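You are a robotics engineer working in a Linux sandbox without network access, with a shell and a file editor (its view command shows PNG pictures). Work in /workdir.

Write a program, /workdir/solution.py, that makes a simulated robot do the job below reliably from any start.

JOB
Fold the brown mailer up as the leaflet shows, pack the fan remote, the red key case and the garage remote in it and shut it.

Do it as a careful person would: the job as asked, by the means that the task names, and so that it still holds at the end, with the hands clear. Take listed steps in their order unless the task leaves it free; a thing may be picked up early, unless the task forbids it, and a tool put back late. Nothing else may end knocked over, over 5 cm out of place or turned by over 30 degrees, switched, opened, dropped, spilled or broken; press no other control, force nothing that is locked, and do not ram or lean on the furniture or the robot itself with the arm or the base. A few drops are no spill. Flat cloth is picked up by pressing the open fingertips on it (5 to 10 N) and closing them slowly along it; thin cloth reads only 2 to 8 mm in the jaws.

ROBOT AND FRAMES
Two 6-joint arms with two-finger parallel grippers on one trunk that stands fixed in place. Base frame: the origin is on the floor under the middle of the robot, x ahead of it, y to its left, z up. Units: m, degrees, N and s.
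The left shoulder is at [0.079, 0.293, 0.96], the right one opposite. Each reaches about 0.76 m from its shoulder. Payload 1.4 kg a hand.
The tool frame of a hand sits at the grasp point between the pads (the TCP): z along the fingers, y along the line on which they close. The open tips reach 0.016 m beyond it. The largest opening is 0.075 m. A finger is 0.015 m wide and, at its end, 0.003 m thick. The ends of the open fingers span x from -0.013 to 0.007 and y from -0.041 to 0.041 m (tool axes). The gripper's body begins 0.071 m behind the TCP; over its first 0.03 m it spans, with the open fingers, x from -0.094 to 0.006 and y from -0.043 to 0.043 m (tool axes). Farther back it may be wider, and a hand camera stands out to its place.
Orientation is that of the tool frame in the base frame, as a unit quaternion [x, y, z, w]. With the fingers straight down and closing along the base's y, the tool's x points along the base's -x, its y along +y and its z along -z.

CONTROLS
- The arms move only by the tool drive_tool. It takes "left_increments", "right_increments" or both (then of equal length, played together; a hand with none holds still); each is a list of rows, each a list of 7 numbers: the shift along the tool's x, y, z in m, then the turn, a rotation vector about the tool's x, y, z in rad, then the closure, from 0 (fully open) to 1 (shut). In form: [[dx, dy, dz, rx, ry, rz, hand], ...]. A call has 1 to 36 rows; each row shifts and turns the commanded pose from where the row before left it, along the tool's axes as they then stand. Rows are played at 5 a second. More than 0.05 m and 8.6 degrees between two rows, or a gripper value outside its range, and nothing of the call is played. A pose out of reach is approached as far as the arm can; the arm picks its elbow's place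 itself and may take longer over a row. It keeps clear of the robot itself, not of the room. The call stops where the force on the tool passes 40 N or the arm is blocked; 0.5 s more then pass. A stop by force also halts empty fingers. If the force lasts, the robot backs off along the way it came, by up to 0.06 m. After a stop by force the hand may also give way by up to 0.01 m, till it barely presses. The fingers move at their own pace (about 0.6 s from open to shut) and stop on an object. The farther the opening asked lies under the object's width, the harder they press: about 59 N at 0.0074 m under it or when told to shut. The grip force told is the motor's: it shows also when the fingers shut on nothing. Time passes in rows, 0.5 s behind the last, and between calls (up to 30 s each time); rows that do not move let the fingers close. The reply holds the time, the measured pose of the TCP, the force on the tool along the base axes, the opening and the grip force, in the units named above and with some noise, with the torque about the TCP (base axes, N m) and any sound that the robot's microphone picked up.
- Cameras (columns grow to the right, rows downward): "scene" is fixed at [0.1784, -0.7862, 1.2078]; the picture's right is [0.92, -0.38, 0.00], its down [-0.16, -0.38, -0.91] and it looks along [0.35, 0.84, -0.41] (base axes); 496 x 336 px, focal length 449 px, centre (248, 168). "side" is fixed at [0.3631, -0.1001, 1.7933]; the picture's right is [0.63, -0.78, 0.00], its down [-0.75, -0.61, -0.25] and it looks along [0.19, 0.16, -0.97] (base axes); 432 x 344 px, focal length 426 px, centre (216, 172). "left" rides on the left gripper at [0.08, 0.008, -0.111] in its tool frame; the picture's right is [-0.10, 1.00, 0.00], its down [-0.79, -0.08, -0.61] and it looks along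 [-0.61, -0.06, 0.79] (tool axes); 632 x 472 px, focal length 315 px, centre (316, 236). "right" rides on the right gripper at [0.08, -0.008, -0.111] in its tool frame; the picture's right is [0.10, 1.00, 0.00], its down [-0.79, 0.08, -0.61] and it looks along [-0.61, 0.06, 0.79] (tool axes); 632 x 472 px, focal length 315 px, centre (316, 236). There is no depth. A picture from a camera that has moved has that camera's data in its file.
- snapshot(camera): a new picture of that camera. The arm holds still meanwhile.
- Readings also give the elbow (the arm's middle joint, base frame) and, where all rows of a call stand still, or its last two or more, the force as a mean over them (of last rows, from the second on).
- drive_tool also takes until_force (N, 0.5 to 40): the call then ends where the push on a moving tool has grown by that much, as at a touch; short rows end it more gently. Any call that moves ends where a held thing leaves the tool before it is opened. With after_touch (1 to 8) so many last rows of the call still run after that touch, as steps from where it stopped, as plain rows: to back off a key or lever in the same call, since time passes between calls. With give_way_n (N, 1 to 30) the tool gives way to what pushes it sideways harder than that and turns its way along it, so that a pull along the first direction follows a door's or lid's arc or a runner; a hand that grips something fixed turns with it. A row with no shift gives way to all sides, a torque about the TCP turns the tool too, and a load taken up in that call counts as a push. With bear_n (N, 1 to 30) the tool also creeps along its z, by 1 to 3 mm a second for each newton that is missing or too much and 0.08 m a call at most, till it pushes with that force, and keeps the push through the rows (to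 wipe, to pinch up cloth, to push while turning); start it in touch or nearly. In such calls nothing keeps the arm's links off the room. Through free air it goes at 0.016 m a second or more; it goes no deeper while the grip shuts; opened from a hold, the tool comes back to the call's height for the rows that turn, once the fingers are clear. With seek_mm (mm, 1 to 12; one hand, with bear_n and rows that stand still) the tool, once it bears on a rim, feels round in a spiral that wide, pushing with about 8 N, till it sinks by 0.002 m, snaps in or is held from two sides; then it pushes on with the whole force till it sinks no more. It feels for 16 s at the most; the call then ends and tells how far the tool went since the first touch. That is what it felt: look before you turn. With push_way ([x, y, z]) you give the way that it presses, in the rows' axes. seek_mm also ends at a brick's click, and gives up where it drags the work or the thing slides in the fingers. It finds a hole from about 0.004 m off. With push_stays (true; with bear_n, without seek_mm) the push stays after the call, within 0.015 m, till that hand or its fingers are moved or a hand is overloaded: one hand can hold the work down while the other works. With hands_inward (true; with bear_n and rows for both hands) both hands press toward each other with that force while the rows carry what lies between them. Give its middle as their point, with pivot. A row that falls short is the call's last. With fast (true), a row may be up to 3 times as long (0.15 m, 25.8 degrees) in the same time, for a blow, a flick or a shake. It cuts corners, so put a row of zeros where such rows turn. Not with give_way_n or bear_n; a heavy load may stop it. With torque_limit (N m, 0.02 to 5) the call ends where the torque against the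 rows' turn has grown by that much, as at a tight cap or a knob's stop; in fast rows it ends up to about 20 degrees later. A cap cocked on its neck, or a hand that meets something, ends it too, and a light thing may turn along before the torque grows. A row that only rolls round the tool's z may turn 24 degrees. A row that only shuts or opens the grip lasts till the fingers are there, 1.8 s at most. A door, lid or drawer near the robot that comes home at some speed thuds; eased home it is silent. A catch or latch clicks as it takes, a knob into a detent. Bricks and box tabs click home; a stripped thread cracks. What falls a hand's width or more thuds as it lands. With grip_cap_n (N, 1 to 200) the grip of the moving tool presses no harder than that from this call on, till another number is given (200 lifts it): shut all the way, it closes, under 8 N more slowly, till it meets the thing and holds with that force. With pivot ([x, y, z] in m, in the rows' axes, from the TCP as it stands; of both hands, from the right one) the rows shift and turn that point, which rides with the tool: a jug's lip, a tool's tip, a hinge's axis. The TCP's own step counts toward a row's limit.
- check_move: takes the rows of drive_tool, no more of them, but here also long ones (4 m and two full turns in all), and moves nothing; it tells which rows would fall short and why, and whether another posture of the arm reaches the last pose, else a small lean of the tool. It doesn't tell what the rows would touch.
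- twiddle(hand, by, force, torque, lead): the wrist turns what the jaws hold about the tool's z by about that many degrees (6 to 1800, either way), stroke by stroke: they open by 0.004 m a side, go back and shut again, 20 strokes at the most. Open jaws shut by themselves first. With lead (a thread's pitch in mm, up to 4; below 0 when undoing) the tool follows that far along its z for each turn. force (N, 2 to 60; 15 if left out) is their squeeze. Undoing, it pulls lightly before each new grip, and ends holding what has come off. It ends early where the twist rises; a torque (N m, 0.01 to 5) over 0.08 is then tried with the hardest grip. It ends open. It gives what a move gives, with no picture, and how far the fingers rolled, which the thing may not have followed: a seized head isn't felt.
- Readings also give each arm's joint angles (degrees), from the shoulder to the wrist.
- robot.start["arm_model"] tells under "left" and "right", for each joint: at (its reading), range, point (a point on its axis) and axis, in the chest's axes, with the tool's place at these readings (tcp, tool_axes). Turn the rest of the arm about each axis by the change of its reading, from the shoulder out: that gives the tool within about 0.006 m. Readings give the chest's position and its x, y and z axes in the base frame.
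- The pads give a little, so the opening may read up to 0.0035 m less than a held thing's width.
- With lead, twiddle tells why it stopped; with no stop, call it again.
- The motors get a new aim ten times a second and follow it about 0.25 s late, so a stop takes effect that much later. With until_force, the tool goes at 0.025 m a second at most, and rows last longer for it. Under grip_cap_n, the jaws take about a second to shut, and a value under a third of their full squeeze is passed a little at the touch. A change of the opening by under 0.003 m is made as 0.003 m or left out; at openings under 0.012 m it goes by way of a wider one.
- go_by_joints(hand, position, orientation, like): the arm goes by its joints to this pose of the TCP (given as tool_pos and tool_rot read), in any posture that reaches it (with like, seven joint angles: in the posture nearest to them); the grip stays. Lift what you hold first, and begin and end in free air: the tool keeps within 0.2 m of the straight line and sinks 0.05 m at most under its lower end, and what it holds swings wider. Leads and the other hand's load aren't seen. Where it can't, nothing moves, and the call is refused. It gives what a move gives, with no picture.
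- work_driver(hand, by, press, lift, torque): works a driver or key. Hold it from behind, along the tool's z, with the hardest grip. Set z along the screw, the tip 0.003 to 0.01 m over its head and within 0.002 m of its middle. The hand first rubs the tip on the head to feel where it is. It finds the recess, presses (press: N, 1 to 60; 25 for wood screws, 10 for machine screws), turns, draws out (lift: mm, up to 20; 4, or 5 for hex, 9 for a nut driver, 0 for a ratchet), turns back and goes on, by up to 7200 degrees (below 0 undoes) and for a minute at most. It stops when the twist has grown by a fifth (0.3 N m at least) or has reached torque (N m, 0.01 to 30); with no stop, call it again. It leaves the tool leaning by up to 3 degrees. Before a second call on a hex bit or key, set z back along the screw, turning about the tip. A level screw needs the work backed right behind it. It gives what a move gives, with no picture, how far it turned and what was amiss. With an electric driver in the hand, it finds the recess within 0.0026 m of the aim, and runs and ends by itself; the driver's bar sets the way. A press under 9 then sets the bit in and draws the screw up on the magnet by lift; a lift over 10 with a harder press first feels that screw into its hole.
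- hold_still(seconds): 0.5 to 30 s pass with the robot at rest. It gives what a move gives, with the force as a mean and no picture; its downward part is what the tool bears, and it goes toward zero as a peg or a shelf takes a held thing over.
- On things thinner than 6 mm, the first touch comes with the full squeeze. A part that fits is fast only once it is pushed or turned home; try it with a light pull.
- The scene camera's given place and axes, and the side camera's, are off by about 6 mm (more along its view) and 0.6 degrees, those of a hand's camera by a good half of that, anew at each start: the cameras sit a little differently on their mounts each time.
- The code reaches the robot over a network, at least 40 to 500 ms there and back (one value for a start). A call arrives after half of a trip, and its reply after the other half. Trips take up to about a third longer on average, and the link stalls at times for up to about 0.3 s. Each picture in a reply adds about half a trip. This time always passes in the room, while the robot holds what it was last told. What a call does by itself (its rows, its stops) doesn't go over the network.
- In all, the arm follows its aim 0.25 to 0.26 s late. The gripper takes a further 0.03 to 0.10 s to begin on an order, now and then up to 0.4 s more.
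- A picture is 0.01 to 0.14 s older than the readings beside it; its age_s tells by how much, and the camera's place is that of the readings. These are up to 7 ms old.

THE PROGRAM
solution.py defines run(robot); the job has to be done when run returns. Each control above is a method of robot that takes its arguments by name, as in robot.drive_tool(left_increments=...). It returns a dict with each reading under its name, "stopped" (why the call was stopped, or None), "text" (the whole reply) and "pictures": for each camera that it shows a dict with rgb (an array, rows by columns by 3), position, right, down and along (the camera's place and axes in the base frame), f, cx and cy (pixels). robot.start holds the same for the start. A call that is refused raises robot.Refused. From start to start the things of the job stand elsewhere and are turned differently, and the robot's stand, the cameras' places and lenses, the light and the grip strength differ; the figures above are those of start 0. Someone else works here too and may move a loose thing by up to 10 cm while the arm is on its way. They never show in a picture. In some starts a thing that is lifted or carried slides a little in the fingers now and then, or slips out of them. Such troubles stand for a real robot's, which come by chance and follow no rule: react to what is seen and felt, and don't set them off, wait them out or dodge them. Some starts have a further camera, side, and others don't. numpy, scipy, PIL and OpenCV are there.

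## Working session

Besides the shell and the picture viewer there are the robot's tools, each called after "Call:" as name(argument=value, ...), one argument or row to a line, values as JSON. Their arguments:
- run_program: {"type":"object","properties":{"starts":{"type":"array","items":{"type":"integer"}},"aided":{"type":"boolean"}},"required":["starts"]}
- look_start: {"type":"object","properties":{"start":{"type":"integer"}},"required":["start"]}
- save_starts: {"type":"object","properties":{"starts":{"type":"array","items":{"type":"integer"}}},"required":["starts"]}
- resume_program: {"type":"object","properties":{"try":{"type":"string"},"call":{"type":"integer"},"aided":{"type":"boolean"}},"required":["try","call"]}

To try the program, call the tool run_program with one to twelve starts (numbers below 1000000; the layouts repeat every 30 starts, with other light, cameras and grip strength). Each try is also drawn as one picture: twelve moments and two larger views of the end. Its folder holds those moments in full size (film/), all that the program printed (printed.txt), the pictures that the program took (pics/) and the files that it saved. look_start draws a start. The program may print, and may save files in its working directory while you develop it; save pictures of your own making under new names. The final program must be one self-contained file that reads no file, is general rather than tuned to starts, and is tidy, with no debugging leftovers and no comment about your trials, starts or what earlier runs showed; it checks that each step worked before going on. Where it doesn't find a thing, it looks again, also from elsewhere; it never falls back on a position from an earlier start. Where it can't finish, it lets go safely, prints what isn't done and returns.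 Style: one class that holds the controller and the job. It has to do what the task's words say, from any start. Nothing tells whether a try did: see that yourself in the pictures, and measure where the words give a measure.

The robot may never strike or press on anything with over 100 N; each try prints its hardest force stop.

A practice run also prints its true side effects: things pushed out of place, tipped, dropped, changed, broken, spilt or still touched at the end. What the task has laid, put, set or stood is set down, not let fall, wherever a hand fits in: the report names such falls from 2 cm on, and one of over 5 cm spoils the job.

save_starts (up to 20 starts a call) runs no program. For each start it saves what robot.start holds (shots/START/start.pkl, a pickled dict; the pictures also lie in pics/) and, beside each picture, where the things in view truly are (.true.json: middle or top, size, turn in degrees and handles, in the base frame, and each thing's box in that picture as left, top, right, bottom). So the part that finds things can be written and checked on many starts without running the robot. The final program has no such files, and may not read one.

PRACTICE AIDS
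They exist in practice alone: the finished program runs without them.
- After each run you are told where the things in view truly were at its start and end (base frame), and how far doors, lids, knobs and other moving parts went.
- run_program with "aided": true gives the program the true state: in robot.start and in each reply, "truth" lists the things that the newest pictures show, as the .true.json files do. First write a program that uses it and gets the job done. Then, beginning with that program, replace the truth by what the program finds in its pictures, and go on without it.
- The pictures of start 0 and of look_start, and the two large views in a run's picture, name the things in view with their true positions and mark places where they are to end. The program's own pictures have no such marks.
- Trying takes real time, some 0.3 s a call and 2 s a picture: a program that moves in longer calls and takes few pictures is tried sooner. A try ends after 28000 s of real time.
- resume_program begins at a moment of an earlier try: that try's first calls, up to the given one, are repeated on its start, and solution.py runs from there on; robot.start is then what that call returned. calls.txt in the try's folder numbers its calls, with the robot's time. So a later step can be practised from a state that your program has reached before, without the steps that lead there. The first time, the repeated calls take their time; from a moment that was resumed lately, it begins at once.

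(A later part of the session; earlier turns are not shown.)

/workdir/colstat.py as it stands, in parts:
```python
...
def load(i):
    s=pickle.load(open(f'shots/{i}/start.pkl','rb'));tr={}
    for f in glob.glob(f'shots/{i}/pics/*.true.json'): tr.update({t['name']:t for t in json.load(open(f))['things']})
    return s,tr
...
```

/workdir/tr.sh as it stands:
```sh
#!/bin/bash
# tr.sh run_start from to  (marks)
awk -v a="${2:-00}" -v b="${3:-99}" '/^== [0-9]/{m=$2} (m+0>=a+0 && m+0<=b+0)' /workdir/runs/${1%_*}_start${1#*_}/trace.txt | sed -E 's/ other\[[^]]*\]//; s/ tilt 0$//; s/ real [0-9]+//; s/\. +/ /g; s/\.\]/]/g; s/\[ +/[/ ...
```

Call:
run_program(
  starts=[0,4,6,12,15,21],
  aided=true,
)

```text
start 0: the program ran to its end; ended at 685 s after 444 calls; force stops 0; side effects: none; picture: runs/093_start0/film.png
truly, at the start (base frame, m): brown mailer middle [0.464, 0.022, 0.741], turned -70.0 degrees; fan remote middle [0.676, 0.229, 0.748], turned -110.0 degrees; brown mailer inside top [0.467, 0.024, 0.743], turned -70.0 degrees; red key case middle [0.539, -0.32, 0.748], turned 126.0 degrees; garage remote middle [0.455, 0.303, 0.748], turned 173.0 degrees; brown mailer left wall top middle [0.41, 0.173, 0.741], turned to 0.0 degrees (shut 90.0, open 0.0); brown mailer left inner wall middle [0.398, 0.205, 0.741], turned to 0.0 degrees (shut 90.0, open 0.0); brown mailer left front ear middle [0.34, 0.101, 0.741], turned to -0.0 degrees (shut 90.0, open 0.0); brown mailer left outer wall middle [0.421, 0.14, 0.741], turned to -0.0 degrees (shut 90.0, open 0.0); brown mailer left back ear middle [0.508, 0.162, 0.741], turned to 0.0 degrees (shut 90.0, open 0.0); brown mailer front wall middle [0.379, -0.008, 0.741], turned to 0.0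 degrees (shut 90.0, open 0.0); brown mailer back wall middle [0.549, 0.053, 0.741], turned to -0.0 degrees (shut 90.0, open 0.0); brown mailer right front ear middle [0.419, -0.117, 0.741], turned to -0.0 degrees (shut 90.0, open 0.0); brown mailer left lid wing middle [0.597, 0.183, 0.741], turned to 0.0 degrees (shut 90.0, open 0.0); brown mailer lid middle [0.633, 0.083, 0.741], turned to -0.0 degrees (shut 90.0, open 0.0); brown mailer right outer wall middle [0.506, -0.095, 0.741], turned to -0.0 degrees (shut 90.0, open 0.0)
truly, at the end (base frame, m): brown mailer middle [0.403, -0.017, 0.741], turned -90.0 degrees; fan remote middle [0.676, 0.229, 0.748], turned -110.0 degrees; brown mailer inside top [0.407, -0.017, 0.743], turned -90.0 degrees; red key case middle [0.539, -0.32, 0.748], turned 126.0 degrees; garage remote middle [0.482, 0.3, 0.748], turned -90.0 degrees; brown mailer right inner wall middle [0.402, -0.162, 0.826], turned to 21.5 degrees (shut 90.0, open 0.0); brown mailer right wall top middle [0.402, -0.152, 0.794], turned to 1.3 degrees (shut 90.0, open 0.0); brown mailer left inner wall middle [0.404, 0.177, 0.742], turned to -0.0 degrees (shut 90.0, open 0.0); brown mailer right front ear middle [0.351, -0.107, 0.781], turned to 90.8 degrees (shut 90.0, open 0.0); brown mailer right outer wall middle [0.402, -0.13, 0.766], turned to 51.7 degrees (shut 90.0, open 0.0); brown mailer left front ear middle [0.351, 0.082, 0.78], turned to 69.7 degrees (shut 90.0, open 0.0); brown mailer left wall top middle [0.403, 0.142, 0.742], turned to 0.0 degrees (shut 90.0, open 0.0); brown mailer left outer wall middle [0.403, 0.108, 0.742], turned to 0.2 degrees (shut 90.0, open 0.0); brown mailer right back ear middle [0.459, -0.108, 0.781], turned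 to 89.5 degrees (shut 90.0, open 0.0); brown mailer right lid wing middle [0.535, -0.123, 0.838], turned to 1.2 degrees (shut 90.0, open 0.0); brown mailer left back ear middle [0.46, 0.078, 0.781], turned to 77.8 degrees (shut 90.0, open 0.0)
truly, parts that move: brown mailer left wall top turns from 90 (shut) to 0 (open) degrees: 0 at the start, 0 to 0.1 on the way, 0 at the end; brown mailer left inner wall turns from 90 (shut) to 0 (open) degrees: 0 at the start, 0 to 0 on the way, -0 at the end; brown mailer left front ear turns from 90 (shut) to 0 (open) degrees: -0 at the start, -0 to 143.7 on the way, 69.7 at the end; brown mailer left outer wall turns from 90 (shut) to 0 (open) degrees: -0 at the start, -0 to 0.4 on the way, 0.2 at the end; brown mailer left back ear turns from 90 (shut) to 0 (open) degrees: 0 at the start, 0 to 146.7 on the way, 77.8 at the end; brown mailer front wall turns from 90 (shut) to 0 (open) degrees: 0 at the start, -0.1 to 104.5 on the way, 60.2 at the end; brown mailer back wall turns from 90 (shut) to 0 (open) degrees: -0 at the start, -0 to 113.2 on the way, 52.8 at the end; brown mailer right front ear turns from 90 (shut) to 0 (open) degrees: -0 at the start, -0 to 155.2 on the way, 90.8 at the end
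until lift_back:4 lift_front:2 fold_ears1:4 | last [('shift',)]

start 4: the program ran to its end; ended at 857 s after 516 calls; force stops 1, the hardest at 40 N; side effects: none; picture: runs/093_start4/film.png
truly, at the start (base frame, m): brown mailer middle [0.433, 0.038, 0.741], turned -64.0 degrees; fan remote middle [0.602, 0.289, 0.748], turned 44.0 degrees; brown mailer inside top [0.437, 0.04, 0.743], turned -64.0 degrees; red key case middle [0.399, -0.391, 0.748], turned 100.0 degrees; garage remote middle [0.377, 0.347, 0.748], turned -155.0 degrees; brown mailer front wall middle [0.352, -0.001, 0.741], turned to 0.0 degrees (shut 90.0, open 0.0); brown mailer right front ear middle [0.405, -0.105, 0.741], turned to -0.0 degrees (shut 90.0, open 0.0); brown mailer left front ear middle [0.302, 0.103, 0.741], turned to -0.0 degrees (shut 90.0, open 0.0); brown mailer right outer wall middle [0.489, -0.074, 0.741], turned to -0.0 degrees (shut 90.0, open 0.0); brown mailer right wall top middle [0.504, -0.105, 0.741], turned to 0.0 degrees (shut 90.0, open 0.0); brown mailer left outer wall middle [0.378, 0.151, 0.741], turned to -0.0 degrees (shut 90.0, open 0.0); brown mailer right inner wall middle [0.519, -0.136, 0.741], turned to 0.0 degrees (shut 90.0, open 0.0); brown mailer left wall top middle [0.363, 0.182, 0.741], turned to 0.0 degrees (shut 90.0, open 0.0); brown mailer left inner wall middle [0.348, 0.213, 0.741], turned to 0.0 degrees (shut 90.0, open 0.0); brown mailer back wall middle [0.515, 0.078, 0.741], turned to -0.0 degrees (shut 90.0, open 0.0); brown mailer right back ear middle [0.565, -0.027, 0.741], turned to 0.0 degrees (shut 90.0, open 0.0)
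truly, at the end (base frame, m): brown mailer middle [0.39, 0.001, 0.741], turned -83.0 degrees; fan remote middle [0.602, 0.289, 0.748], turned 44.0 degrees; brown mailer inside top [0.394, 0.001, 0.743], turned -83.0 degrees; red key case middle [0.399, -0.391, 0.748], turned 100.0 degrees; garage remote middle [0.377, 0.347, 0.748], turned -155.0 degrees; brown mailer left lid wing middle [0.442, 0.113, 0.862], turned to -0.0 degrees (shut 90.0, open 0.0); brown mailer left inner wall middle [0.367, 0.194, 0.743], turned to -0.1 degrees (shut 90.0, open 0.0); brown mailer left wall top middle [0.371, 0.16, 0.742], turned to 0.4 degrees (shut 90.0, open 0.0); brown mailer right wall top middle [0.401, -0.089, 0.805], turned to 82.3 degrees (shut 90.0, open 0.0); brown mailer left front ear middle [0.344, 0.093, 0.772], turned to 73.6 degrees (shut 90.0, open 0.0); brown mailer right lid wing middle [0.467, -0.096, 0.863], turned to 1.2 degrees (shut 90.0, open 0.0); brown mailer left outer wall middle [0.375, 0.125, 0.742], turned to 0.6 degrees (shut 90.0, open 0.0); brown mailer left back ear middle [0.413, 0.096, 0.773], turned to 87.4 degrees (shut 90.0, open 0.0); brown mailer right outer wall middle [0.402, -0.092, 0.773], turned to 89.6 degrees (shut 90.0, open 0.0); brown mailer right inner wall middle [0.401, -0.085, 0.774], turned to 96.9 degrees (shut 90.0, open 0.0); brown mailer right back ear middle [0.435, -0.084, 0.773], turned to 89.5 degrees (shut 90.0, open 0.0)
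truly, parts that move: brown mailer front wall turns from 90 (shut) to 0 (open) degrees: 0 at the start, 0 to 104.4 on the way, 87.7 at the end; brown mailer right front ear turns from 90 (shut) to 0 (open) degrees: -0 at the start, -0 to 146.5 on the way, 89.5 at the end; brown mailer left front ear turns from 90 (shut) to 0 (open) degrees: -0 at the start, -0 to 154 on the way, 73.6 at the end; brown mailer right outer wall turns from 90 (shut) to 0 (open) degrees: -0 at the start, -0.1 to 95.3 on the way, 89.6 at the end; brown mailer right wall top turns from 90 (shut) to 0 (open) degrees: 0 at the start, -4.6 to 82.3 on the way, 82.3 at the end; brown mailer left outer wall turns from 90 (shut) to 0 (open) degrees: -0 at the start, -0 to 1.2 on the way, 0.6 at the end; brown mailer right inner wall turns from 90 (shut) to 0 (open) degrees: 0 at the start, 0 to 135.6 on the way, 96.9 at the end; brown mailer left wall top turns from 90 (shut) to 0 (open) degrees: 0 at the start, 0 to 0.4 on the way, 0.4 at the end
until lift_back:5 lift_front:2 fold_ears1:3 roll_side-1:4 | last [('shift',)]

start 6: the program ran to its end; ended at 798 s after 497 calls; force stops 0; side effects: none; picture: runs/093_start6/film.png
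truly, at the start (base frame, m): brown mailer middle [0.417, -0.066, 0.741], turned -68.0 degrees; fan remote middle [0.436, 0.257, 0.748], turned -15.0 degrees; brown mailer inside top [0.421, -0.065, 0.743], turned -68.0 degrees; red key case middle [0.585, -0.41, 0.748], turned 128.0 degrees; garage remote middle [0.472, 0.157, 0.748], turned 114.0 degrees; brown mailer right front ear middle [0.378, -0.207, 0.741], turned to -0.0 degrees (shut 90.0, open 0.0); brown mailer front wall middle [0.334, -0.1, 0.741], turned to 0.0 degrees (shut 90.0, open 0.0); brown mailer right outer wall middle [0.464, -0.182, 0.741], turned to -0.0 degrees (shut 90.0, open 0.0); brown mailer right wall top middle [0.477, -0.214, 0.741], turned to 0.0 degrees (shut 90.0, open 0.0); brown mailer right inner wall middle [0.49, -0.246, 0.741], turned to 0.0 degrees (shut 90.0, open 0.0); brown mailer right back ear middle [0.544, -0.14, 0.741], turned to 0.0 degrees (shut 90.0, open 0.0); brown mailer left front ear middle [0.291, 0.008, 0.741], turned to -0.0 degrees (shut 90.0, open 0.0); brown mailer back wall middle [0.501, -0.032, 0.741], turned to -0.0 degrees (shut 90.0, open 0.0); brown mailer left outer wall middle [0.37, 0.05, 0.741], turned to -0.0 degrees (shut 90.0, open 0.0); brown mailer left wall top middle [0.357, 0.082, 0.741], turned to 0.0 degrees (shut 90.0, open 0.0); brown mailer left back ear middle [0.456, 0.075, 0.741], turned to 0.0 degrees (shut 90.0, open 0.0)
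truly, at the end (base frame, m): brown mailer middle [0.422, -0.016, 0.741], turned -97.0 degrees; fan remote middle [0.482, 0.286, 0.748], turned 58.0 degrees; brown mailer inside top [0.426, -0.016, 0.743], turned -97.0 degrees; red key case middle [0.585, -0.41, 0.748], turned 128.0 degrees; garage remote middle [0.586, 0.213, 0.748], turned 51.0 degrees; brown mailer right lid wing middle [0.473, -0.127, 0.863], turned to 1.2 degrees (shut 90.0, open 0.0); brown mailer right wall top middle [0.412, -0.105, 0.805], turned to 81.9 degrees (shut 90.0, open 0.0); brown mailer right outer wall middle [0.412, -0.109, 0.773], turned to 89.6 degrees (shut 90.0, open 0.0); brown mailer right inner wall middle [0.412, -0.101, 0.774], turned to 97.4 degrees (shut 90.0, open 0.0); brown mailer left lid wing middle [0.498, 0.082, 0.863], turned to -0.1 degrees (shut 90.0, open 0.0); brown mailer left front ear middle [0.4, 0.085, 0.772], turned to 74.3 degrees (shut 90.0, open 0.0); brown mailer left inner wall middle [0.445, 0.177, 0.742], turned to 0.8 degrees (shut 90.0, open 0.0); brown mailer left wall top middle [0.441, 0.143, 0.742], turned to 0.8 degrees (shut 90.0, open 0.0); brown mailer tuck flap middle [0.489, -0.023, 0.947], turned to -0.1 degrees (shut 90.0, open 0.0); brown mailer lid middle [0.485, -0.023, 0.862], turned to -0.8 degrees (shut 90.0, open 0.0); brown mailer left outer wall middle [0.437, 0.109, 0.742], turned to 0.0 degrees (shut 90.0, open 0.0)
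truly, parts that move: brown mailer right front ear turns from 90 (shut) to 0 (open) degrees: -0 at the start, -0 to 149.5 on the way, 89.5 at the end; brown mailer front wall turns from 90 (shut) to 0 (open) degrees: 0 at the start, 0 to 105.1 on the way, 89.5 at the end; brown mailer right outer wall turns from 90 (shut) to 0 (open) degrees: -0 at the start, -0.1 to 97.6 on the way, 89.6 at the end; brown mailer right wall top turns from 90 (shut) to 0 (open) degrees: 0 at the start, -0.6 to 82 on the way, 81.9 at the end; brown mailer right inner wall turns from 90 (shut) to 0 (open) degrees: 0 at the start, 0 to 135.7 on the way, 97.4 at the end; brown mailer right back ear turns from 90 (shut) to 0 (open) degrees: 0 at the start, 0 to 151.2 on the way, 89.5 at the end; brown mailer left front ear turns from 90 (shut) to 0 (open) degrees: -0 at the start, -0 to 141 on the way, 74.3 at the end; brown mailer back wall turns from 90 (shut) to 0 (open) degrees: -0 at the start, -0 to 113.5 on the way, 88.3 at the end
until drag:2 lift_back:3 lift_front:2 fold_ears1:4 | last [('lift_side', 1)]

start 12: the program ran to its end; ended at 1244 s after 681 calls; force stops 0; side effects: none; picture: runs/093_start12/film.png
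truly, at the start (base frame, m): brown mailer middle [0.441, -0.063, 0.741], turned -179.0 degrees; fan remote middle [0.345, 0.188, 0.748], turned 146.0 degrees; brown mailer inside top [0.441, -0.067, 0.743], turned -179.0 degrees; red key case middle [0.285, -0.38, 0.748], turned -51.0 degrees; garage remote middle [0.392, 0.319, 0.748], turned -47.0 degrees; brown mailer right back ear middle [0.327, -0.155, 0.741], turned to 0.0 degrees (shut 90.0, open 0.0); brown mailer right wall top middle [0.281, -0.067, 0.741], turned to 0.0 degrees (shut 90.0, open 0.0); brown mailer right outer wall middle [0.316, -0.066, 0.741], turned to -0.0 degrees (shut 90.0, open 0.0); brown mailer right inner wall middle [0.247, -0.067, 0.741], turned to 0.0 degrees (shut 90.0, open 0.0); brown mailer right lid wing middle [0.34, -0.245, 0.741], turned to 0.0 degrees (shut 90.0, open 0.0); brown mailer right front ear middle [0.323, 0.024, 0.741], turned to -0.0 degrees (shut 90.0, open 0.0); brown mailer back wall middle [0.443, -0.153, 0.741], turned to -0.0 degrees (shut 90.0, open 0.0); brown mailer lid middle [0.446, -0.242, 0.741], turned to -0.0 degrees (shut 90.0, open 0.0); brown mailer front wall middle [0.439, 0.027, 0.741], turned to 0.0 degrees (shut 90.0, open 0.0); brown mailer tuck flap middle [0.448, -0.327, 0.741], turned to -0.0 degrees (shut 90.0, open 0.0); brown mailer left back ear middle [0.56, -0.149, 0.741], turned to 0.0 degrees (shut 90.0, open 0.0)
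truly, at the end (base frame, m): brown mailer middle [0.394, -0.055, 0.741], turned -82.0 degrees; fan remote middle [0.49, 0.265, 0.748], turned 56.0 degrees; brown mailer inside top [0.398, -0.054, 0.743], turned -82.0 degrees; red key case middle [0.285, -0.38, 0.748], turned -51.0 degrees; garage remote middle [0.392, 0.319, 0.748], turned -47.0 degrees; brown mailer right wall top middle [0.407, -0.144, 0.805], turned to 85.0 degrees (shut 90.0, open 0.0); brown mailer right lid wing middle [0.467, -0.151, 0.863], turned to 1.2 degrees (shut 90.0, open 0.0); brown mailer right outer wall middle [0.407, -0.147, 0.773], turned to 89.6 degrees (shut 90.0, open 0.0); brown mailer right inner wall middle [0.406, -0.14, 0.774], turned to 94.4 degrees (shut 90.0, open 0.0); brown mailer left lid wing middle [0.438, 0.058, 0.863], turned to 0.0 degrees (shut 90.0, open 0.0); brown mailer left inner wall middle [0.366, 0.137, 0.742], turned to 0.1 degrees (shut 90.0, open 0.0); brown mailer tuck flap middle [0.454, -0.046, 0.947], turned to -0.7 degrees (shut 90.0, open 0.0); brown mailer front wall middle [0.335, -0.063, 0.773], turned to 89.8 degrees (shut 90.0, open 0.0); brown mailer left wall top middle [0.371, 0.103, 0.742], turned to -0.1 degrees (shut 90.0, open 0.0); brown mailer lid middle [0.453, -0.046, 0.862], turned to 0.2 degrees (shut 90.0, open 0.0); brown mailer left outer wall middle [0.376, 0.069, 0.742], turned to 0.0 degrees (shut 90.0, open 0.0)
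truly, parts that move: brown mailer right back ear turns from 90 (shut) to 0 (open) degrees: 0 at the start, 0 to 152.3 on the way, 89.5 at the end; brown mailer right wall top turns from 90 (shut) to 0 (open) degrees: 0 at the start, -0.6 to 85.3 on the way, 85 at the end; brown mailer right outer wall turns from 90 (shut) to 0 (open) degrees: -0 at the start, -2.5 to 97.5 on the way, 89.6 at the end; brown mailer right inner wall turns from 90 (shut) to 0 (open) degrees: 0 at the start, -0.1 to 135.9 on the way, 94.4 at the end; brown mailer right lid wing turns from 90 (shut) to 0 (open) degrees: 0 at the start, -1.4 to 1.5 on the way, 1.2 at the end; brown mailer right front ear turns from 90 (shut) to 0 (open) degrees: -0 at the start, -0 to 157.1 on the way, 89.5 at the end; brown mailer back wall turns from 90 (shut) to 0 (open) degrees: -0 at the start, -0 to 112.4 on the way, 89.7 at the end; brown mailer lid turns from 90 (shut) to 0 (open) degrees: -0 at the start, -3.2 to 0.4 on the way, 0.2 at the end
until put_asidefan:2 drag:4 lift_back:5 lift_front:3 lift_side1:7 | last [('shift',)]

start 15: the program ran to its end; ended at 1051 s after 647 calls; force stops 0; side effects: none; picture: runs/093_start15/film.png
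truly, at the start (base frame, m): brown mailer middle [0.423, -0.064, 0.741], turned -56.0 degrees; fan remote middle [0.561, 0.229, 0.748], turned -71.0 degrees; brown mailer inside top [0.426, -0.062, 0.743], turned -56.0 degrees; red key case middle [0.42, -0.401, 0.748], turned 1.0 degrees; garage remote middle [0.377, 0.295, 0.748], turned -164.0 degrees; brown mailer right front ear middle [0.414, -0.21, 0.741], turned to -0.0 degrees (shut 90.0, open 0.0); brown mailer front wall middle [0.348, -0.114, 0.741], turned to 0.0 degrees (shut 90.0, open 0.0); brown mailer left inner wall middle [0.315, 0.097, 0.741], turned to 0.0 degrees (shut 90.0, open 0.0); brown mailer left wall top middle [0.334, 0.069, 0.741], turned to 0.0 degrees (shut 90.0, open 0.0); brown mailer left outer wall middle [0.353, 0.04, 0.741], turned to -0.0 degrees (shut 90.0, open 0.0); brown mailer right outer wall middle [0.493, -0.168, 0.741], turned to -0.0 degrees (shut 90.0, open 0.0); brown mailer left back ear middle [0.432, 0.082, 0.741], turned to 0.0 degrees (shut 90.0, open 0.0); brown mailer right wall top middle [0.513, -0.197, 0.741], turned to 0.0 degrees (shut 90.0, open 0.0); brown mailer left front ear middle [0.284, -0.017, 0.741], turned to -0.0 degrees (shut 90.0, open 0.0); brown mailer right inner wall middle [0.532, -0.225, 0.741], turned to 0.0 degrees (shut 90.0, open 0.0); brown mailer left lid wing middle [0.514, 0.124, 0.741], turned to 0.0 degrees (shut 90.0, open 0.0)
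truly, at the end (base frame, m): brown mailer middle [0.348, 0.032, 0.741], turned -85.0 degrees; fan remote middle [0.454, 0.291, 0.748], turned -122.0 degrees; brown mailer inside top [0.352, 0.032, 0.743], turned -85.0 degrees; red key case middle [0.42, -0.401, 0.748], turned 1.0 degrees; garage remote middle [0.468, 0.359, 0.748], turned -109.0 degrees; brown mailer right inner wall middle [0.362, -0.114, 0.825], turned to 20.6 degrees (shut 90.0, open 0.0); brown mailer left inner wall middle [0.33, 0.225, 0.747], turned to 0.2 degrees (shut 90.0, open 0.0); brown mailer left wall top middle [0.333, 0.191, 0.745], turned to 0.4 degrees (shut 90.0, open 0.0); brown mailer left front ear middle [0.285, 0.125, 0.78], turned to 71.8 degrees (shut 90.0, open 0.0); brown mailer right wall top middle [0.361, -0.103, 0.793], turned to 1.0 degrees (shut 90.0, open 0.0); brown mailer left outer wall middle [0.336, 0.156, 0.743], turned to 3.1 degrees (shut 90.0, open 0.0); brown mailer left back ear middle [0.393, 0.132, 0.781], turned to 78.8 degrees (shut 90.0, open 0.0); brown mailer left lid wing middle [0.465, 0.149, 0.842], turned to -0.8 degrees (shut 90.0, open 0.0); brown mailer right front ear middle [0.304, -0.07, 0.781], turned to 74.5 degrees (shut 90.0, open 0.0); brown mailer right outer wall middle [0.359, -0.081, 0.766], turned to 50.7 degrees (shut 90.0, open 0.0); brown mailer right back ear middle [0.41, -0.053, 0.781], turned to 88.6 degrees (shut 90.0, open 0.0)
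truly, parts that move: brown mailer right front ear turns from 90 (shut) to 0 (open) degrees: -0 at the start, -0 to 157.8 on the way, 74.5 at the end; brown mailer front wall turns from 90 (shut) to 0 (open) degrees: 0 at the start, 0 to 106.7 on the way, 58.1 at the end; brown mailer left inner wall turns from 90 (shut) to 0 (open) degrees: 0 at the start, 0 to 0.2 on the way, 0.2 at the end; brown mailer left wall top turns from 90 (shut) to 0 (open) degrees: 0 at the start, 0 to 0.4 on the way, 0.4 at the end; brown mailer left outer wall turns from 90 (shut) to 0 (open) degrees: -0 at the start, -0 to 16.3 on the way, 3.1 at the end; brown mailer right outer wall turns from 90 (shut) to 0 (open) degrees: -0 at the start, -0.1 to 100.3 on the way, 50.7 at the end; brown mailer left back ear turns from 90 (shut) to 0 (open) degrees: 0 at the start, -1.2 to 161.4 on the way, 78.8 at the end; brown mailer right wall top turns from 90 (shut) to 0 (open) degrees: 0 at the start, -1.4 to 7.6 on the way, 1 at the end
until put_asidefan:2 drag:3 lift_back:4 lift_front:2 fold_ears1:2 roll_side-1:3 shift:7 | last [('shift',)]

start 21: the program ran to its end; ended at 782 s after 495 calls; force stops 1, the hardest at 40 N; side effects: none; picture: runs/093_start21/film.png
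truly, at the start (base frame, m): brown mailer middle [0.451, 0.114, 0.741], turned -163.0 degrees; fan remote middle [0.439, 0.337, 0.748], turned -47.0 degrees; brown mailer inside top [0.452, 0.11, 0.743], turned -163.0 degrees; red key case middle [0.33, -0.227, 0.748], turned 147.0 degrees; garage remote middle [0.306, 0.405, 0.748], turned 35.0 degrees; brown mailer right inner wall middle [0.265, 0.059, 0.741], turned to 0.0 degrees (shut 90.0, open 0.0); brown mailer right wall top middle [0.297, 0.069, 0.741], turned to 0.0 degrees (shut 90.0, open 0.0); brown mailer right back ear middle [0.365, -0.004, 0.741], turned to 0.0 degrees (shut 90.0, open 0.0); brown mailer front wall middle [0.425, 0.201, 0.741], turned to 0.0 degrees (shut 90.0, open 0.0); brown mailer right outer wall middle [0.331, 0.078, 0.741], turned to -0.0 degrees (shut 90.0, open 0.0); brown mailer right front ear middle [0.314, 0.166, 0.741], turned to -0.0 degrees (shut 90.0, open 0.0); brown mailer right lid wing middle [0.401, -0.089, 0.741], turned to 0.0 degrees (shut 90.0, open 0.0); brown mailer left front ear middle [0.536, 0.233, 0.741], turned to -0.0 degrees (shut 90.0, open 0.0); brown mailer back wall middle [0.477, 0.027, 0.741], turned to -0.0 degrees (shut 90.0, open 0.0); brown mailer lid middle [0.502, -0.058, 0.741], turned to -0.0 degrees (shut 90.0, open 0.0); brown mailer left outer wall middle [0.57, 0.15, 0.741], turned to -0.0 degrees (shut 90.0, open 0.0)
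truly, at the end (base frame, m): brown mailer middle [0.398, -0.008, 0.741], turned -90.0 degrees; fan remote middle [0.439, 0.337, 0.748], turned -47.0 degrees; brown mailer inside top [0.402, -0.008, 0.743], turned -90.0 degrees; red key case middle [0.475, -0.344, 0.748], turned 113.0 degrees; garage remote middle [0.306, 0.405, 0.748], turned 35.0 degrees; brown mailer right lid wing middle [0.461, -0.114, 0.863], turned to 1.3 degrees (shut 90.0, open 0.0); brown mailer right wall top middle [0.398, -0.098, 0.805], turned to 82.2 degrees (shut 90.0, open 0.0); brown mailer left lid wing middle [0.463, 0.097, 0.863], turned to 0.0 degrees (shut 90.0, open 0.0); brown mailer right outer wall middle [0.397, -0.102, 0.773], turned to 89.6 degrees (shut 90.0, open 0.0); brown mailer right inner wall middle [0.398, -0.094, 0.774], turned to 97.1 degrees (shut 90.0, open 0.0); brown mailer left inner wall middle [0.4, 0.186, 0.742], turned to 0.8 degrees (shut 90.0, open 0.0); brown mailer left front ear middle [0.366, 0.087, 0.772], turned to 80.1 degrees (shut 90.0, open 0.0); brown mailer left wall top middle [0.399, 0.152, 0.742], turned to 0.8 degrees (shut 90.0, open 0.0); brown mailer left outer wall middle [0.399, 0.117, 0.742], turned to 0.0 degrees (shut 90.0, open 0.0); brown mailer left back ear middle [0.433, 0.084, 0.773], turned to 83.8 degrees (shut 90.0, open 0.0); brown mailer tuck flap middle [0.466, -0.009, 0.947], turned to -0.8 degrees (shut 90.0, open 0.0)
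truly, parts that move: brown mailer right inner wall turns from 90 (shut) to 0 (open) degrees: 0 at the start, 0 to 135.1 on the way, 97.1 at the end; brown mailer right wall top turns from 90 (shut) to 0 (open) degrees: 0 at the start, -5.6 to 82.3 on the way, 82.2 at the end; brown mailer right back ear turns from 90 (shut) to 0 (open) degrees: 0 at the start, 0 to 150.6 on the way, 89.5 at the end; brown mailer front wall turns from 90 (shut) to 0 (open) degrees: 0 at the start, 0 to 105.6 on the way, 90 at the end; brown mailer right outer wall turns from 90 (shut) to 0 (open) degrees: -0 at the start, -1.3 to 96.3 on the way, 89.6 at the end; brown mailer right front ear turns from 90 (shut) to 0 (open) degrees: -0 at the start, -0 to 151.3 on the way, 89.5 at the end; brown mailer right lid wing turns from 90 (shut) to 0 (open) degrees: 0 at the start, 0 to 10.2 on the way, 1.3 at the end; brown mailer left front ear turns from 90 (shut) to 0 (open) degrees: -0 at the start, -0 to 144.3 on the way, 80.1 at the end
until drag:3 lift_back:3 lift_front:2 fold_ears1:4 roll_side-1:2 | last [('shift',)]
```

```bash
cd /workdir && cat > sm.sh <<'EOF'
#!/bin/bash
# sm.sh run_start from to : one line per step (last look) + troubles
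W=400 /workdir/tr.sh $1 $2 $3 | awk '/^==/{if(h)print h" =>"l; h=$2" "$3" "($4=="call"?"":$4); l=""; next} /^ [0-9]+ \[[0-9]+\] t/{sub(/^ [0-9]+ \[[0-9]+\] t[0-9]+/,""); sub(/\| err.*/,""); l=l $0; next} /^[a-z_]+:/{l=l" !"substr($0,index($0,":")+1,45)} /click/{l=l" CLICK"} END{if(h!~/^end/)print h" =>"l}' | cut -c1-${W:-190}
EOF
chmod +x sm.sh; for s in 0 4 6; do echo "#### $s"; ./sm.sh 093_$s 08; done
```

```text
#### 0
08 lift_front  => q348 [400 -12] 2 RBE3 ~FW12 
09 lift_front  => q363 [401 -12] 2 RBE3 ~FW26 
10 raise_front  => q429 [401 -12] 2 RBE3 ~FW60 
11 fold_ears 1 => q485 [401 -13] 2 *LFE84 *LBE86 RBE3 
12 fold_ears -1 => q505 [401 -12] 2 LFE84 LBE86 *RFE91(-3) *RBE90 
13 lift_side -1 => q473 [394 -4] -4 LFE84 LBE86 RFE91(-3) RBE90 *RI17 
14 raise_side -1 => q486 [394 -4] -4 LFE84 LBE86 RFE91(-4) RBE90 *RO54 *RI22 
15 roll_side -1 => q272 [393 -3] -4 *FW89 *BW84 LFE84 LBE90 RI22  q260 [393 -3] -4 *FW60 *BW83 LFE84 LBE91 RI22  ! the front and back walls do not stand uprigh q199 [342 6] 0 LFE70(+6) LBE78
16 shift  => q238 [399 -19] -0 LFE70 LBE78(+15) RFE91 RBE90 RO52 RI22 
17 fold_ears 1 => q242 [399 -19] -0 *LFE70 LBE78(+16) RFE91 RBE90(-3) RO52 RI22 
18 fold_ears 1 => q241 [399 -19] -0 *LFE70 LBE78(+16) RFE91 RBE90(-4) RO52 RI22 
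19 fold_ears 1 => q243 [399 -19] -0 *LFE70 LBE78(+17) RFE91 RBE90(-4) RO52 RI22 
#### 4
08 lift_front  => q390 [399 -9] 1 RBE4 ~FW8 
09 lift_front  => q420 [400 -8] 1 RBE4 ~FW24 
10 raise_front  => q506 [402 -8] 3 RBE4 ~FW60 
11 fold_ears 1 => q527 [402 -9] 3 *LFE83 *LBE85 RBE4 
12 fold_ears -1 => q582 [402 -8] 3 LFE83 LBE85 *RFE86 *RBE88 
13 lift_side -1 => q559 [394 -3] -3 LFE82 LBE84 RFE86 RBE88 *RI16 
14 raise_side -1 => q545 [394 -3] -3 LFE82 LBE84 RFE86 RBE88 *RO53 *RI22 
15 roll_side -1 => q282 [393 -2] -2 *FW88 *BW85 LFE82 LBE88 RI22  q289 [393 -2] -2 *FW60 *BW84 LFE82 LBE90 RI22  ! the front and back walls do not stand uprigh q450 [376 7] 3 LFE66(+11) LBE7
16 shift  => q496 [396 -15] 0 LFE66(+5) LBE79 RFE86 RBE88 RO51 RI22 
17 fold_ears 1 => ! stopped in row 7 (left hand): the force on t q555 [395 -14] 4 LFE66 LBE79 RFE86 RBE88 RO51 RI22 
18 fold_ears 1 => q539 [397 -13] 4 *LFE91 *LBE91 RFE86 RBE88 RO51 RI22 
19 roll_side -1 => q278 [397 -13] 4 *FW89 *BW80 LFE91 LBE89 RI22  q293 [397 -13] 4 *FW60 *BW80 LFE91 LBE90 RI22  ! the front and back walls do not stand uprigh q433 [383 -4] 8 LFE74(+15) LBE
20 roll_side -1 => ! the fingers missed the front wall or the bac q509 [392 3] 5 LFE74(+10) LBE91 RFE86 RBE88 RO50 RI22 
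21 roll_side -1 => q287 [392 3] 5 *FW88 *BW87 LFE73(+7) LBE88 RI22  CLICK q447 [395 4] 7 LFE74 LBE87 *RFE90(-5) *RBE90 *RO90(+11) *RT82(-42) *RI97(-61) ~FW85 ~BW87 
#### 6
08 raise_back  => q387 [393 -7] 1 RBE3 ~BW61 
09 lift_front  => q370 [394 -7] 1 RBE3 ~FW13 
10 lift_front  => q399 [395 -7] 2 RBE3 ~FW27 
11 raise_front  => q516 [395 -7] 2 RBE3 ~FW61 
12 fold_ears 1 => q514 [395 -8] 2 *LFE82 *LBE84 RBE3 
13 fold_ears -1 => q545 [395 -7] 2 LFE82 LBE84 *RFE88 *RBE89 
14 lift_side -1 => q514 [389 3] -3 LFE82 LBE84 RFE88 RBE88 *RI17(-3) 
15 raise_side -1 => q485 [390 3] -2 LFE82 LBE84 RFE88 RBE89 *RO54 *RI22 
16 roll_side -1 => q272 [389 3] -3 *FW86 *BW87 LFE82 LBE90 LO0(-6) RI22  CLICK q508 [454 -31] 12 *FW87 LFE82 *RFE90(-7) *RBE90 *RO90 *RT82(-12) *RI97(-66) ~BW87 
17 shift  => q436 [396 -17] 0 LFE82 LBE83(+6) RT82(+8) RI97(-7) 
18 lift_side 1 => q462 [415 -23] -7 LFE74 *LI1 RT82(+8) RI97(-7) 
19 fold_ears 1 => q484 [415 -23] -7 *LFE74 RT82(+8) RI97(-7) 
20 fold_ears 1 => q490 [416 -22] -7 *LFE74 RT82(+8) RI97(-7) 
21 fold_ears 1 => q495 [416 -22] -7 *LFE74(+4) RT82(+8) RI97(-7) 
```

```bash
cd /workdir && echo "#### 12"; ./sm.sh 093_12 18;  echo "#### 15"; ./sm.sh 093_15 16 24; echo "#### 21"; ./sm.sh 093_21 13; echo; W=170 ./tr.sh 093_0 15 15
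```

```text
#### 12
18 fold_ears -1 => q588 [398 -11] 2 LFE84 LBE90 *RFE93 *RBE90 
19 lift_side -1 => q546 [391 -3] -3 LFE84 LBE90 RFE93 RBE90 *RI20(-6) 
20 raise_side -1 => q542 [392 -3] -3 LFE84 LBE90 RFE93 RBE90 *RO54 *RI22 
21 roll_side -1 => q286 [393 -3] -4 *FW87 *BW88 LFE84 LBE92(-4) RI22  CLICK q425 [395 -3] -4 LFE83 LBE90 *RFE90(+5) *RBE90 *RO90 *RT85(-17) *RI94(-53) ~FW87 ~BW88 
22 lift_side 1 => q420 [393 -18] -1 LFE84(-4) LBE90 *LI0 
23 lift_side 1 => q440 [392 -33] 2 LFE84(-5) LBE90 *LI0 
24 lift_side 1 => q454 [394 -43] 6 LFE84(-5) *LI0 
25 lift_side 1 => q451 [394 -57] 9 *LI0 
26 shift  => q419 [397 -15] -0 LFE84(-5) LBE90(-4) 
27 lift_side 1 => q450 [398 -30] 3 LFE84(-6) LBE90(-3) *LI0 
28 lift_side 1 => q465 [395 -42] 5 LFE84(-5) *LI0 
29 lift_side 1 => q462 [393 -53] 8 *LI0 
#### 15
16 fold_ears -1 => q529 [417 -17] 1 FW49 LFE89 LBE95 *RFE93 *RBE89 
17 lift_side -1 => q527 [412 -8] -5 LFE89 LBE95 RFE93 RBE88 *RI17 
18 raise_side -1 => q513 [415 -10] -5 LFE89 LBE95 RFE93 RBE89 *RO56 *RI21 
19 roll_side -1 => q268 [412 -10] -6 *FW89(-6) *BW83 LFE88 LBE91 RI21  q275 [412 -11] -6 *FW62 *BW82 LFE88 LBE92 RI21  ! the front and back walls do not stand uprigh q464 [358 10] 2 LFE79(+4
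20 shift  => q449 [410 -14] -0 LFE79 LBE90 RFE93(-5) RBE89 RO54 RI21 
21 roll_side -1 => ! the fingers missed the front wall or the bac q479 [406 -6] 0 LFE76 LBE94 RFE93(-5) RBE89 RO54 RI21 
22 fold_ears 1 => q487 [406 -7] 0 *LFE89 LBE94 RFE93(-4) RBE89 RO54 RI21 
23 roll_side -1 => q287 [406 3] 0 *FW91 *BW72 LFE87 LBE91 RI21  ! the front and back walls do not stand uprigh q356 [359 31] 7 LFE72(+18) LBE79(+9) LO3 RFE92(-4) RBE89 RO51 RI21 
24 shift  => q336 [356 30] 6 LFE72(+17) LBE79(+6) LO3 RFE74(+13) RBE89 RO51 RI21 
#### 21
13 fold_ears -1 => q592 [401 -12] 1 LFE84 LBE84 *RFE89(-4) *RBE88 
14 lift_side -1 => q572 [397 -6] -5 LFE84 LBE84 RFE89 RBE88 *RI15(-4) 
15 raise_side -1 => q559 [397 -6] -5 LFE84 LBE84 RFE89(-3) RBE88 *RO53 *RI20 
16 roll_side -1 => q276 [397 -7] -5 *FW88 *BW84 LFE84 LBE90 RI20(+4)  q287 [397 -7] -5 *FW61 *BW83 LFE84(-3) LBE91 RI20(+4)  ! the front and back walls do not stand uprigh q529 [397 -6] -5 L
17 roll_side -1 => q286 [397 -7] -5 *FW87 *BW86 LFE82 LBE90 RI20(+4)  CLICK q572 [463 -44] 7 *FW87 LFE80 *RFE90 *RBE90(-3) *RO90(+5) *RT82(+6) *RI97(-8) ~BW88 
18 shift  => q452 [398 -14] 0 LFE80(-3) LBE84 LW0(-5) RT82(+8) RI97(-7) 
19 fold_ears 1 => q473 [398 -14] 0 *LFE80(-5) LBE84 RT82(+8) RI97(-7) 
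20 fold_ears 1 => q469 [398 -14] -0 *LFE80(-7) LBE84 RT82(+8) RI97(-7) 
21 fold_ears 1 => q471 [399 -13] -0 *LFE80(-7) LBE84 RT82(+8) RI97(-7) 

== 15 roll_side -1 call 337
 WARN 338 STOOD -2 right
 349 [156] grips 2.1 2.4: d[-0 0] -1
 357 [157] t553 q272 [393 -3] -4 *FW89 *BW84 LFE84 LBE90 RI22 | err [-0.6 -0.3] 0.1
 361 [160] t556 q260 [393 -3] -4 *FW60 *BW83 LFE84 LBE91 RI22 | err [-0.6 -0.7] 0.2
roll_side: the front and back walls do not stand upright
 368 [163] t564 q199 [342 6] 0 LFE70(+6) LBE78(+14) RFE91(-3) RO52 RI22 | err [-1 -0.3] -0.2
```

```bash
cd /workdir && W=190 ./tr.sh 093_6 16 16; W=190 ./tr.sh 093_21 17 17; W=190 ./tr.sh 093_4 21 21;  W=190 ./tr.sh 093_12 21 22; W=190 ./tr.sh 093_6 19 19
```

```text
== 16 roll_side -1 call 354
 WARN 355 STOOD -3 right
 WARN 360 STOOD -2 right
 365 [166] grips 2.4 2.4: d[-1 -1] 0
 373 [167] t592 q272 [389 3] -3 *FW86 *BW87 LFE82 LBE90 LO0(-6) RI22 | err [0.5 1 ] -0.0
 379 [170] squeezed r tip[31 -90 22] e[-1 3 -1] r[2 0 -1] F[-3 -7 8] w11.0 g39: RFE90 RO90 RT57 RI122 d[1 0] 1
 STOP 382 stopped in row 2 (right hand): the held thing left the tool; the commanded pose is now the measured one
 384 [171] press 16 r tip[29 -87 16] e[-3 2 -1] r[0 0 1] F[0 -0 16] w9.9 g1: RFE90 RO90 RT60 RI119 d[2 0] 1
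 386 [172] press 23 r tip[28 -88 14] e[-4 1 -3] r[0 1 1] F[-1 -2 25] w9.9 g2: RFE90 RO90 RT65 RI114 d[2 0] 1
 ! 387 heard: click, click
 388 [173] press 30 r tip[24 -91 7] e[-8 -2 -11] r[-1 1 1] F[-0 -1 27] w9.7 g1: RFE90 RO90 RT81 RI99 d[2 0] 1
 390 [174] seated r tip[26 -87 11] e[-6 -0 -5] r[-1 1 -0] F[1 2 23] w17.6 g0: RFE90 RO90 RT82 RI97 d[2 0] 1
 398 [175] t637 q508 [454 -31] 12 *FW87 LFE82 *RFE90(-7) *RBE90 *RO90 *RT82(-12) *RI97(-66) ~BW87 | err [0.7 1.1] -0.3
== 17 roll_side -1 call 371
 384 [181] grips 2.4 2.8: RFE89 d[-2 -0] -0
 392 [182] t610 q286 [397 -7] -5 *FW87 *BW86 LFE82 LBE90 RI20(+4) | err [1.7 -0.6] 0.3
 398 [185] squeezed r tip[32 -90 23] e[1 3 -0] r[3 -0 -1] F[-3 -6 7] w10.4 g41: RFE90 RO90 RT57 RI122 d[-1 2] -0
 STOP 400 stopped in row 4 (right hand): the held thing left the tool; the commanded pose is now the measured one
 STOP 401 stopped in row 1 (right hand): the held thing left the tool; the commanded pose is now the measured one
 STOP 403 stopped in row 6 (right hand): the held thing left the tool; the commanded pose is now the measured one
 405 [186] press 16 r tip[30 -90 15] e[-2 -1 -2] r[-0 0 0] F[1 1 11] w10.0 g1: RFE90 RO90 RT71 RI109 d[0 1] 1
 407 [187] press 23 r tip[28 -92 13] e[-4 -3 -5] r[-1 1 0] F[2 0 19] w10.0 g1: RFE90 RO90 RT74 RI105 d[0 1] 1
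 ! 408 heard: click, click
 409 [188] press 30 r tip[26 -94 12] e[-5 -5 -6] r[-1 1 -0] F[3 -0 24] w9.8 g0: RFE90 RO90 RT81 RI100 d[0 1] 1
 411 [189] seated r tip[27 -90 12] e[-5 -4 -5] r[-1 0 -1] F[2 3 25] w17.8 g0: RFE90 RO90 RT82 RI97 d[0 1] 1
 419 [190] t656 q572 [463 -44] 7 *FW87 LFE80 *RFE90 *RBE90(-3) *RO90(+5) *RT82(+6) *RI97(-8) ~BW88 | err [2.9 -1.4] 0.3
== 21 roll_side -1 call 472
 WARN 473 STOOD -3 right
 WARN 478 STOOD -2 right
 484 [221] grips 2.3 2.7: LFE74 d[1 1] -0
 492 [222] t812 q287 [392 3] 5 *FW88 *BW87 LFE73(+7) LBE88 RI22 | err [-0.8 -1 ] 0.4
 498 [225] squeezed r tip[33 -88 20] e[1 5 -3] r[3 0 -1] F[-4 -7 7] w10.3 g39: LFE72 RFE90 RO90 RT57 RI122 d[2 2] 1
 502 [226] press 16 r tip[30 -89 15] e[-2 0 -2] r[-0 1 0] F[-0 0 18] w9.2 g2: LFE72 RFE90 RO90 RT64 RI116 d[3 2] 1
 504 [227] press 23 r tip[26 -90 12] e[-6 -1 -5] r[-0 1 0] F[-1 0 25] w9.2 g2: LFE72 RFE90 RO90 RT70 RI110 d[3 2] 1
 ! 505 heard: click, click
 506 [228] press 30 r tip[23 -92 7] e[-9 -3 -11] r[-1 2 -0] F[0 -1 28] w9.5 g4: LFE72 RFE90 RO90 RT80 RI100 d[3 2] 1
 508 [229] seated r tip[26 -88 11] e[-6 -1 -6] r[-1 1 -1] F[4 3 23] w18.4 g0: LFE72 RFE90 RO90 RT82 RI97 d[3 2] 1
 516 [230] t856 q447 [395 4] 7 LFE74 LBE87 *RFE90(-5) *RBE90 *RO90(+11) *RT82(-42) *RI97(-61) ~FW85 ~BW87 | err [1 -1.1] 0.3
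== end call 516
== 21 roll_side -1 call 459
 WARN 460 STOOD -1 right
 473 [216] grips 2.2 2.4: d[-1 -0] 0
 481 [217] t864 q286 [393 -3] -4 *FW87 *BW88 LFE84 LBE92(-4) RI22 | err [-0.6 1.1] -0.4
 487 [220] squeezed r tip[27 -89 18] e[-4 4 -5] r[4 1 -1] F[-4 -9 8] w10.2 g42: RFE90 RO90 RT58 RI122 d[2 0] 0
 491 [221] press 16 r tip[27 -88 16] e[-5 1 -2] r[1 1 -0] F[-1 -0 16] w9.4 g3: RFE90 RO90 RT60 RI119 d[2 0] 0
 493 [222] press 23 r tip[25 -88 14] e[-7 1 -4] r[1 1 -0] F[-2 -1 25] w9.3 g3: RFE90 RO90 RT66 RI114 d[2 0] 0
 495 [223] press 30 r tip[21 -90 7] e[-11 -1 -11] r[0 2 -0] F[-1 -1 29] w9.4 g4: RFE90 RO90 RT77 RI103 d[2 0] 0
 ! 496 heard: click, click
 497 [224] press 35 r tip[20 -90 5] e[-12 -1 -12] r[0 2 0] F[-2 -1 33] w9.4 g4: RFE90 RO90 RT81 RI99 d[2 0] 0
 499 [225] seated r tip[21 -87 6] e[-11 -0 -11] r[-0 1 -0] F[2 3 27] w18.2 g0: RFE90 RO90 RT85 RI94 d[2 0] 0
 507 [226] t920 q425 [395 -3] -4 LFE83 LBE90 *RFE90(+5) *RBE90 *RO90 *RT85(-17) *RI94(-53) ~FW87 ~BW88 | err [-0.6 0.3] -0.2
== 22 lift_side 1 call 507
 521 [233] pinch w 55.4 inside -5.6 -> 41.1: LBE93 RT85 d[1 -1] 0
 529 [234] t964 q420 [393 -18] -1 LFE84(-4) LBE90 *LI0 | err [-0.1 0 ] -0.4
== 19 fold_ears 1 call 440
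 452 [200] ear: LBE84 RT82 RI97 d[-1 -1] -1
 459 [201] t730 q484 [415 -23] -7 *LFE74 RT82(+8) RI97(-7) | err [0.7 0.5] 0.5
```

```bash
cd /workdir && cat > /tmp/c.py <<'EOF'
import sys; sys.path.insert(0,'/workdir')
from rig import *
for run in sys.argv[1:]:
  out=[]
  for f in sorted(glob.glob(f'/workdir/runs/{run}/mark_*.pkl')):
    s=pickle.load(open(f,'rb'));d=[np.linalg.norm(s['command'][h][:3,3]-1000*np.array(s['reading'][HAND[h]+'_tool_pos'])) for h in SIDES]
    out.append(f"{f[-6:-4]}:{d[0]:.0f}/{d[1]:.0f}")
  print(run,' '.join(out))
EOF
python /tmp/c.py 093_start6 093_start21 093_start0 093_start4 093_start12 093_start15 087_start2; grep -H STOP runs/093_*/trace.txt | cut -c6-130
```

```text
093_start6 01:2/2 02:6/3 03:5/3 04:6/6 05:4/5 06:4/3 07:4/6 08:4/2 09:4/4 10:4/1 11:4/2 12:8/5 13:5/6 14:1/6 15:0/7 16:5/6 17:32/4 18:32/10 19:25/10 20:27/6 21:27/5 nd:27/3
093_start21 01:2/3 02:3/6 03:4/8 04:5/5 05:5/4 06:5/5 07:5/1 08:5/5 09:4/6 10:4/6 11:4/3 12:6/4 13:6/5 14:3/6 15:3/5 16:4/5 17:1/2 18:29/3 19:29/7 20:30/3 21:31/3 nd:29/3
093_start0 01:3/3 02:6/2 03:3/4 04:3/6 05:3/7 06:3/6 07:3/2 08:4/5 09:4/3 10:4/4 11:5/6 12:5/4 13:4/4 14:4/9 15:3/8 16:24/3 17:24/2 18:24/5 19:25/5 nd:25/5
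093_start4 01:2/3 02:5/3 03:5/4 04:5/4 05:5/6 06:5/2 07:5/6 08:4/3 09:4/3 10:4/3 11:4/3 12:6/3 13:5/4 14:5/8 15:3/5 16:23/3 17:23/3 18:6/6 19:8/8 20:22/2 21:6/2 nd:4/2
093_start12 01:3/3 02:4/3 03:5/3 04:4/6 05:5/7 06:1/6 07:5/5 08:5/4 09:5/5 10:5/5 11:5/6 12:5/9 13:5/4 14:5/5 15:5/5 16:5/5 17:8/5 18:8/5 19:6/7 20:7/12 21:7/10 22:5/7 23:8/7 24:7/7 25:7/7 26:6/7 27:6/10 28:8/10 29:9/10 nd:6/10
093_start15 01:2/2 02:6/2 03:8/2 04:6/2 05:9/6 06:8/6 07:8/3 08:8/3 09:8/6 10:8/4 11:13/4 12:10/3 13:10/3 14:10/3 15:13/3 16:11/3 17:11/4 18:11/6 19:12/5 20:21/2 21:21/3 22:12/4 23:14/4 24:28/3 25:28/5 26:28/3 27:28/3 28:28/4 29:28/5 nd:28/5
087_start2 01:1/1 02:4/6 03:6/5 04:6/6 05:5/5 06:5/4 07:5/5 08:5/5 09:5/6 10:7/4 11:6/3 12:6/3 13:6/2 14:11/5 15:8/8 16:8/7 17:8/7 18:8/3 19:8/7 20:9/8 21:4/3 22:5/3 23:5/3 24:4/5 25:7/3 26:9/2 27:7/6 28:8/6 29:8/4 30:8/7 nd:7/6
093_start12/trace.txt:  STOP 178 stopped in row 6 (right hand): the held thing left the tool; the commanded pose is now the m
093_start15/trace.txt:  STOP 154 stopped in row 10 (right hand): the held thing left the tool; the commanded pose is now the 
093_start21/trace.txt:  STOP 365 stopped in row 1 (left hand): the force on the tool passed its limit at 40 N (the readings a
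093_start21/trace.txt:  STOP 400 stopped in row 4 (right hand): the held thing left the tool; the commanded pose is now the m
093_start21/trace.txt:  STOP 401 stopped in row 1 (right hand): the held thing left the tool; the commanded pose is now the m
093_start21/trace.txt:  STOP 403 stopped in row 6 (right hand): the held thing left the tool; the commanded pose is now the m
093_start4/trace.txt:  STOP 388 stopped in row 7 (left hand): the force on the tool passed its limit at 40 N (the readings ar
093_start6/trace.txt:  STOP 382 stopped in row 2 (right hand): the held thing left the tool; the commanded pose is now the me
```

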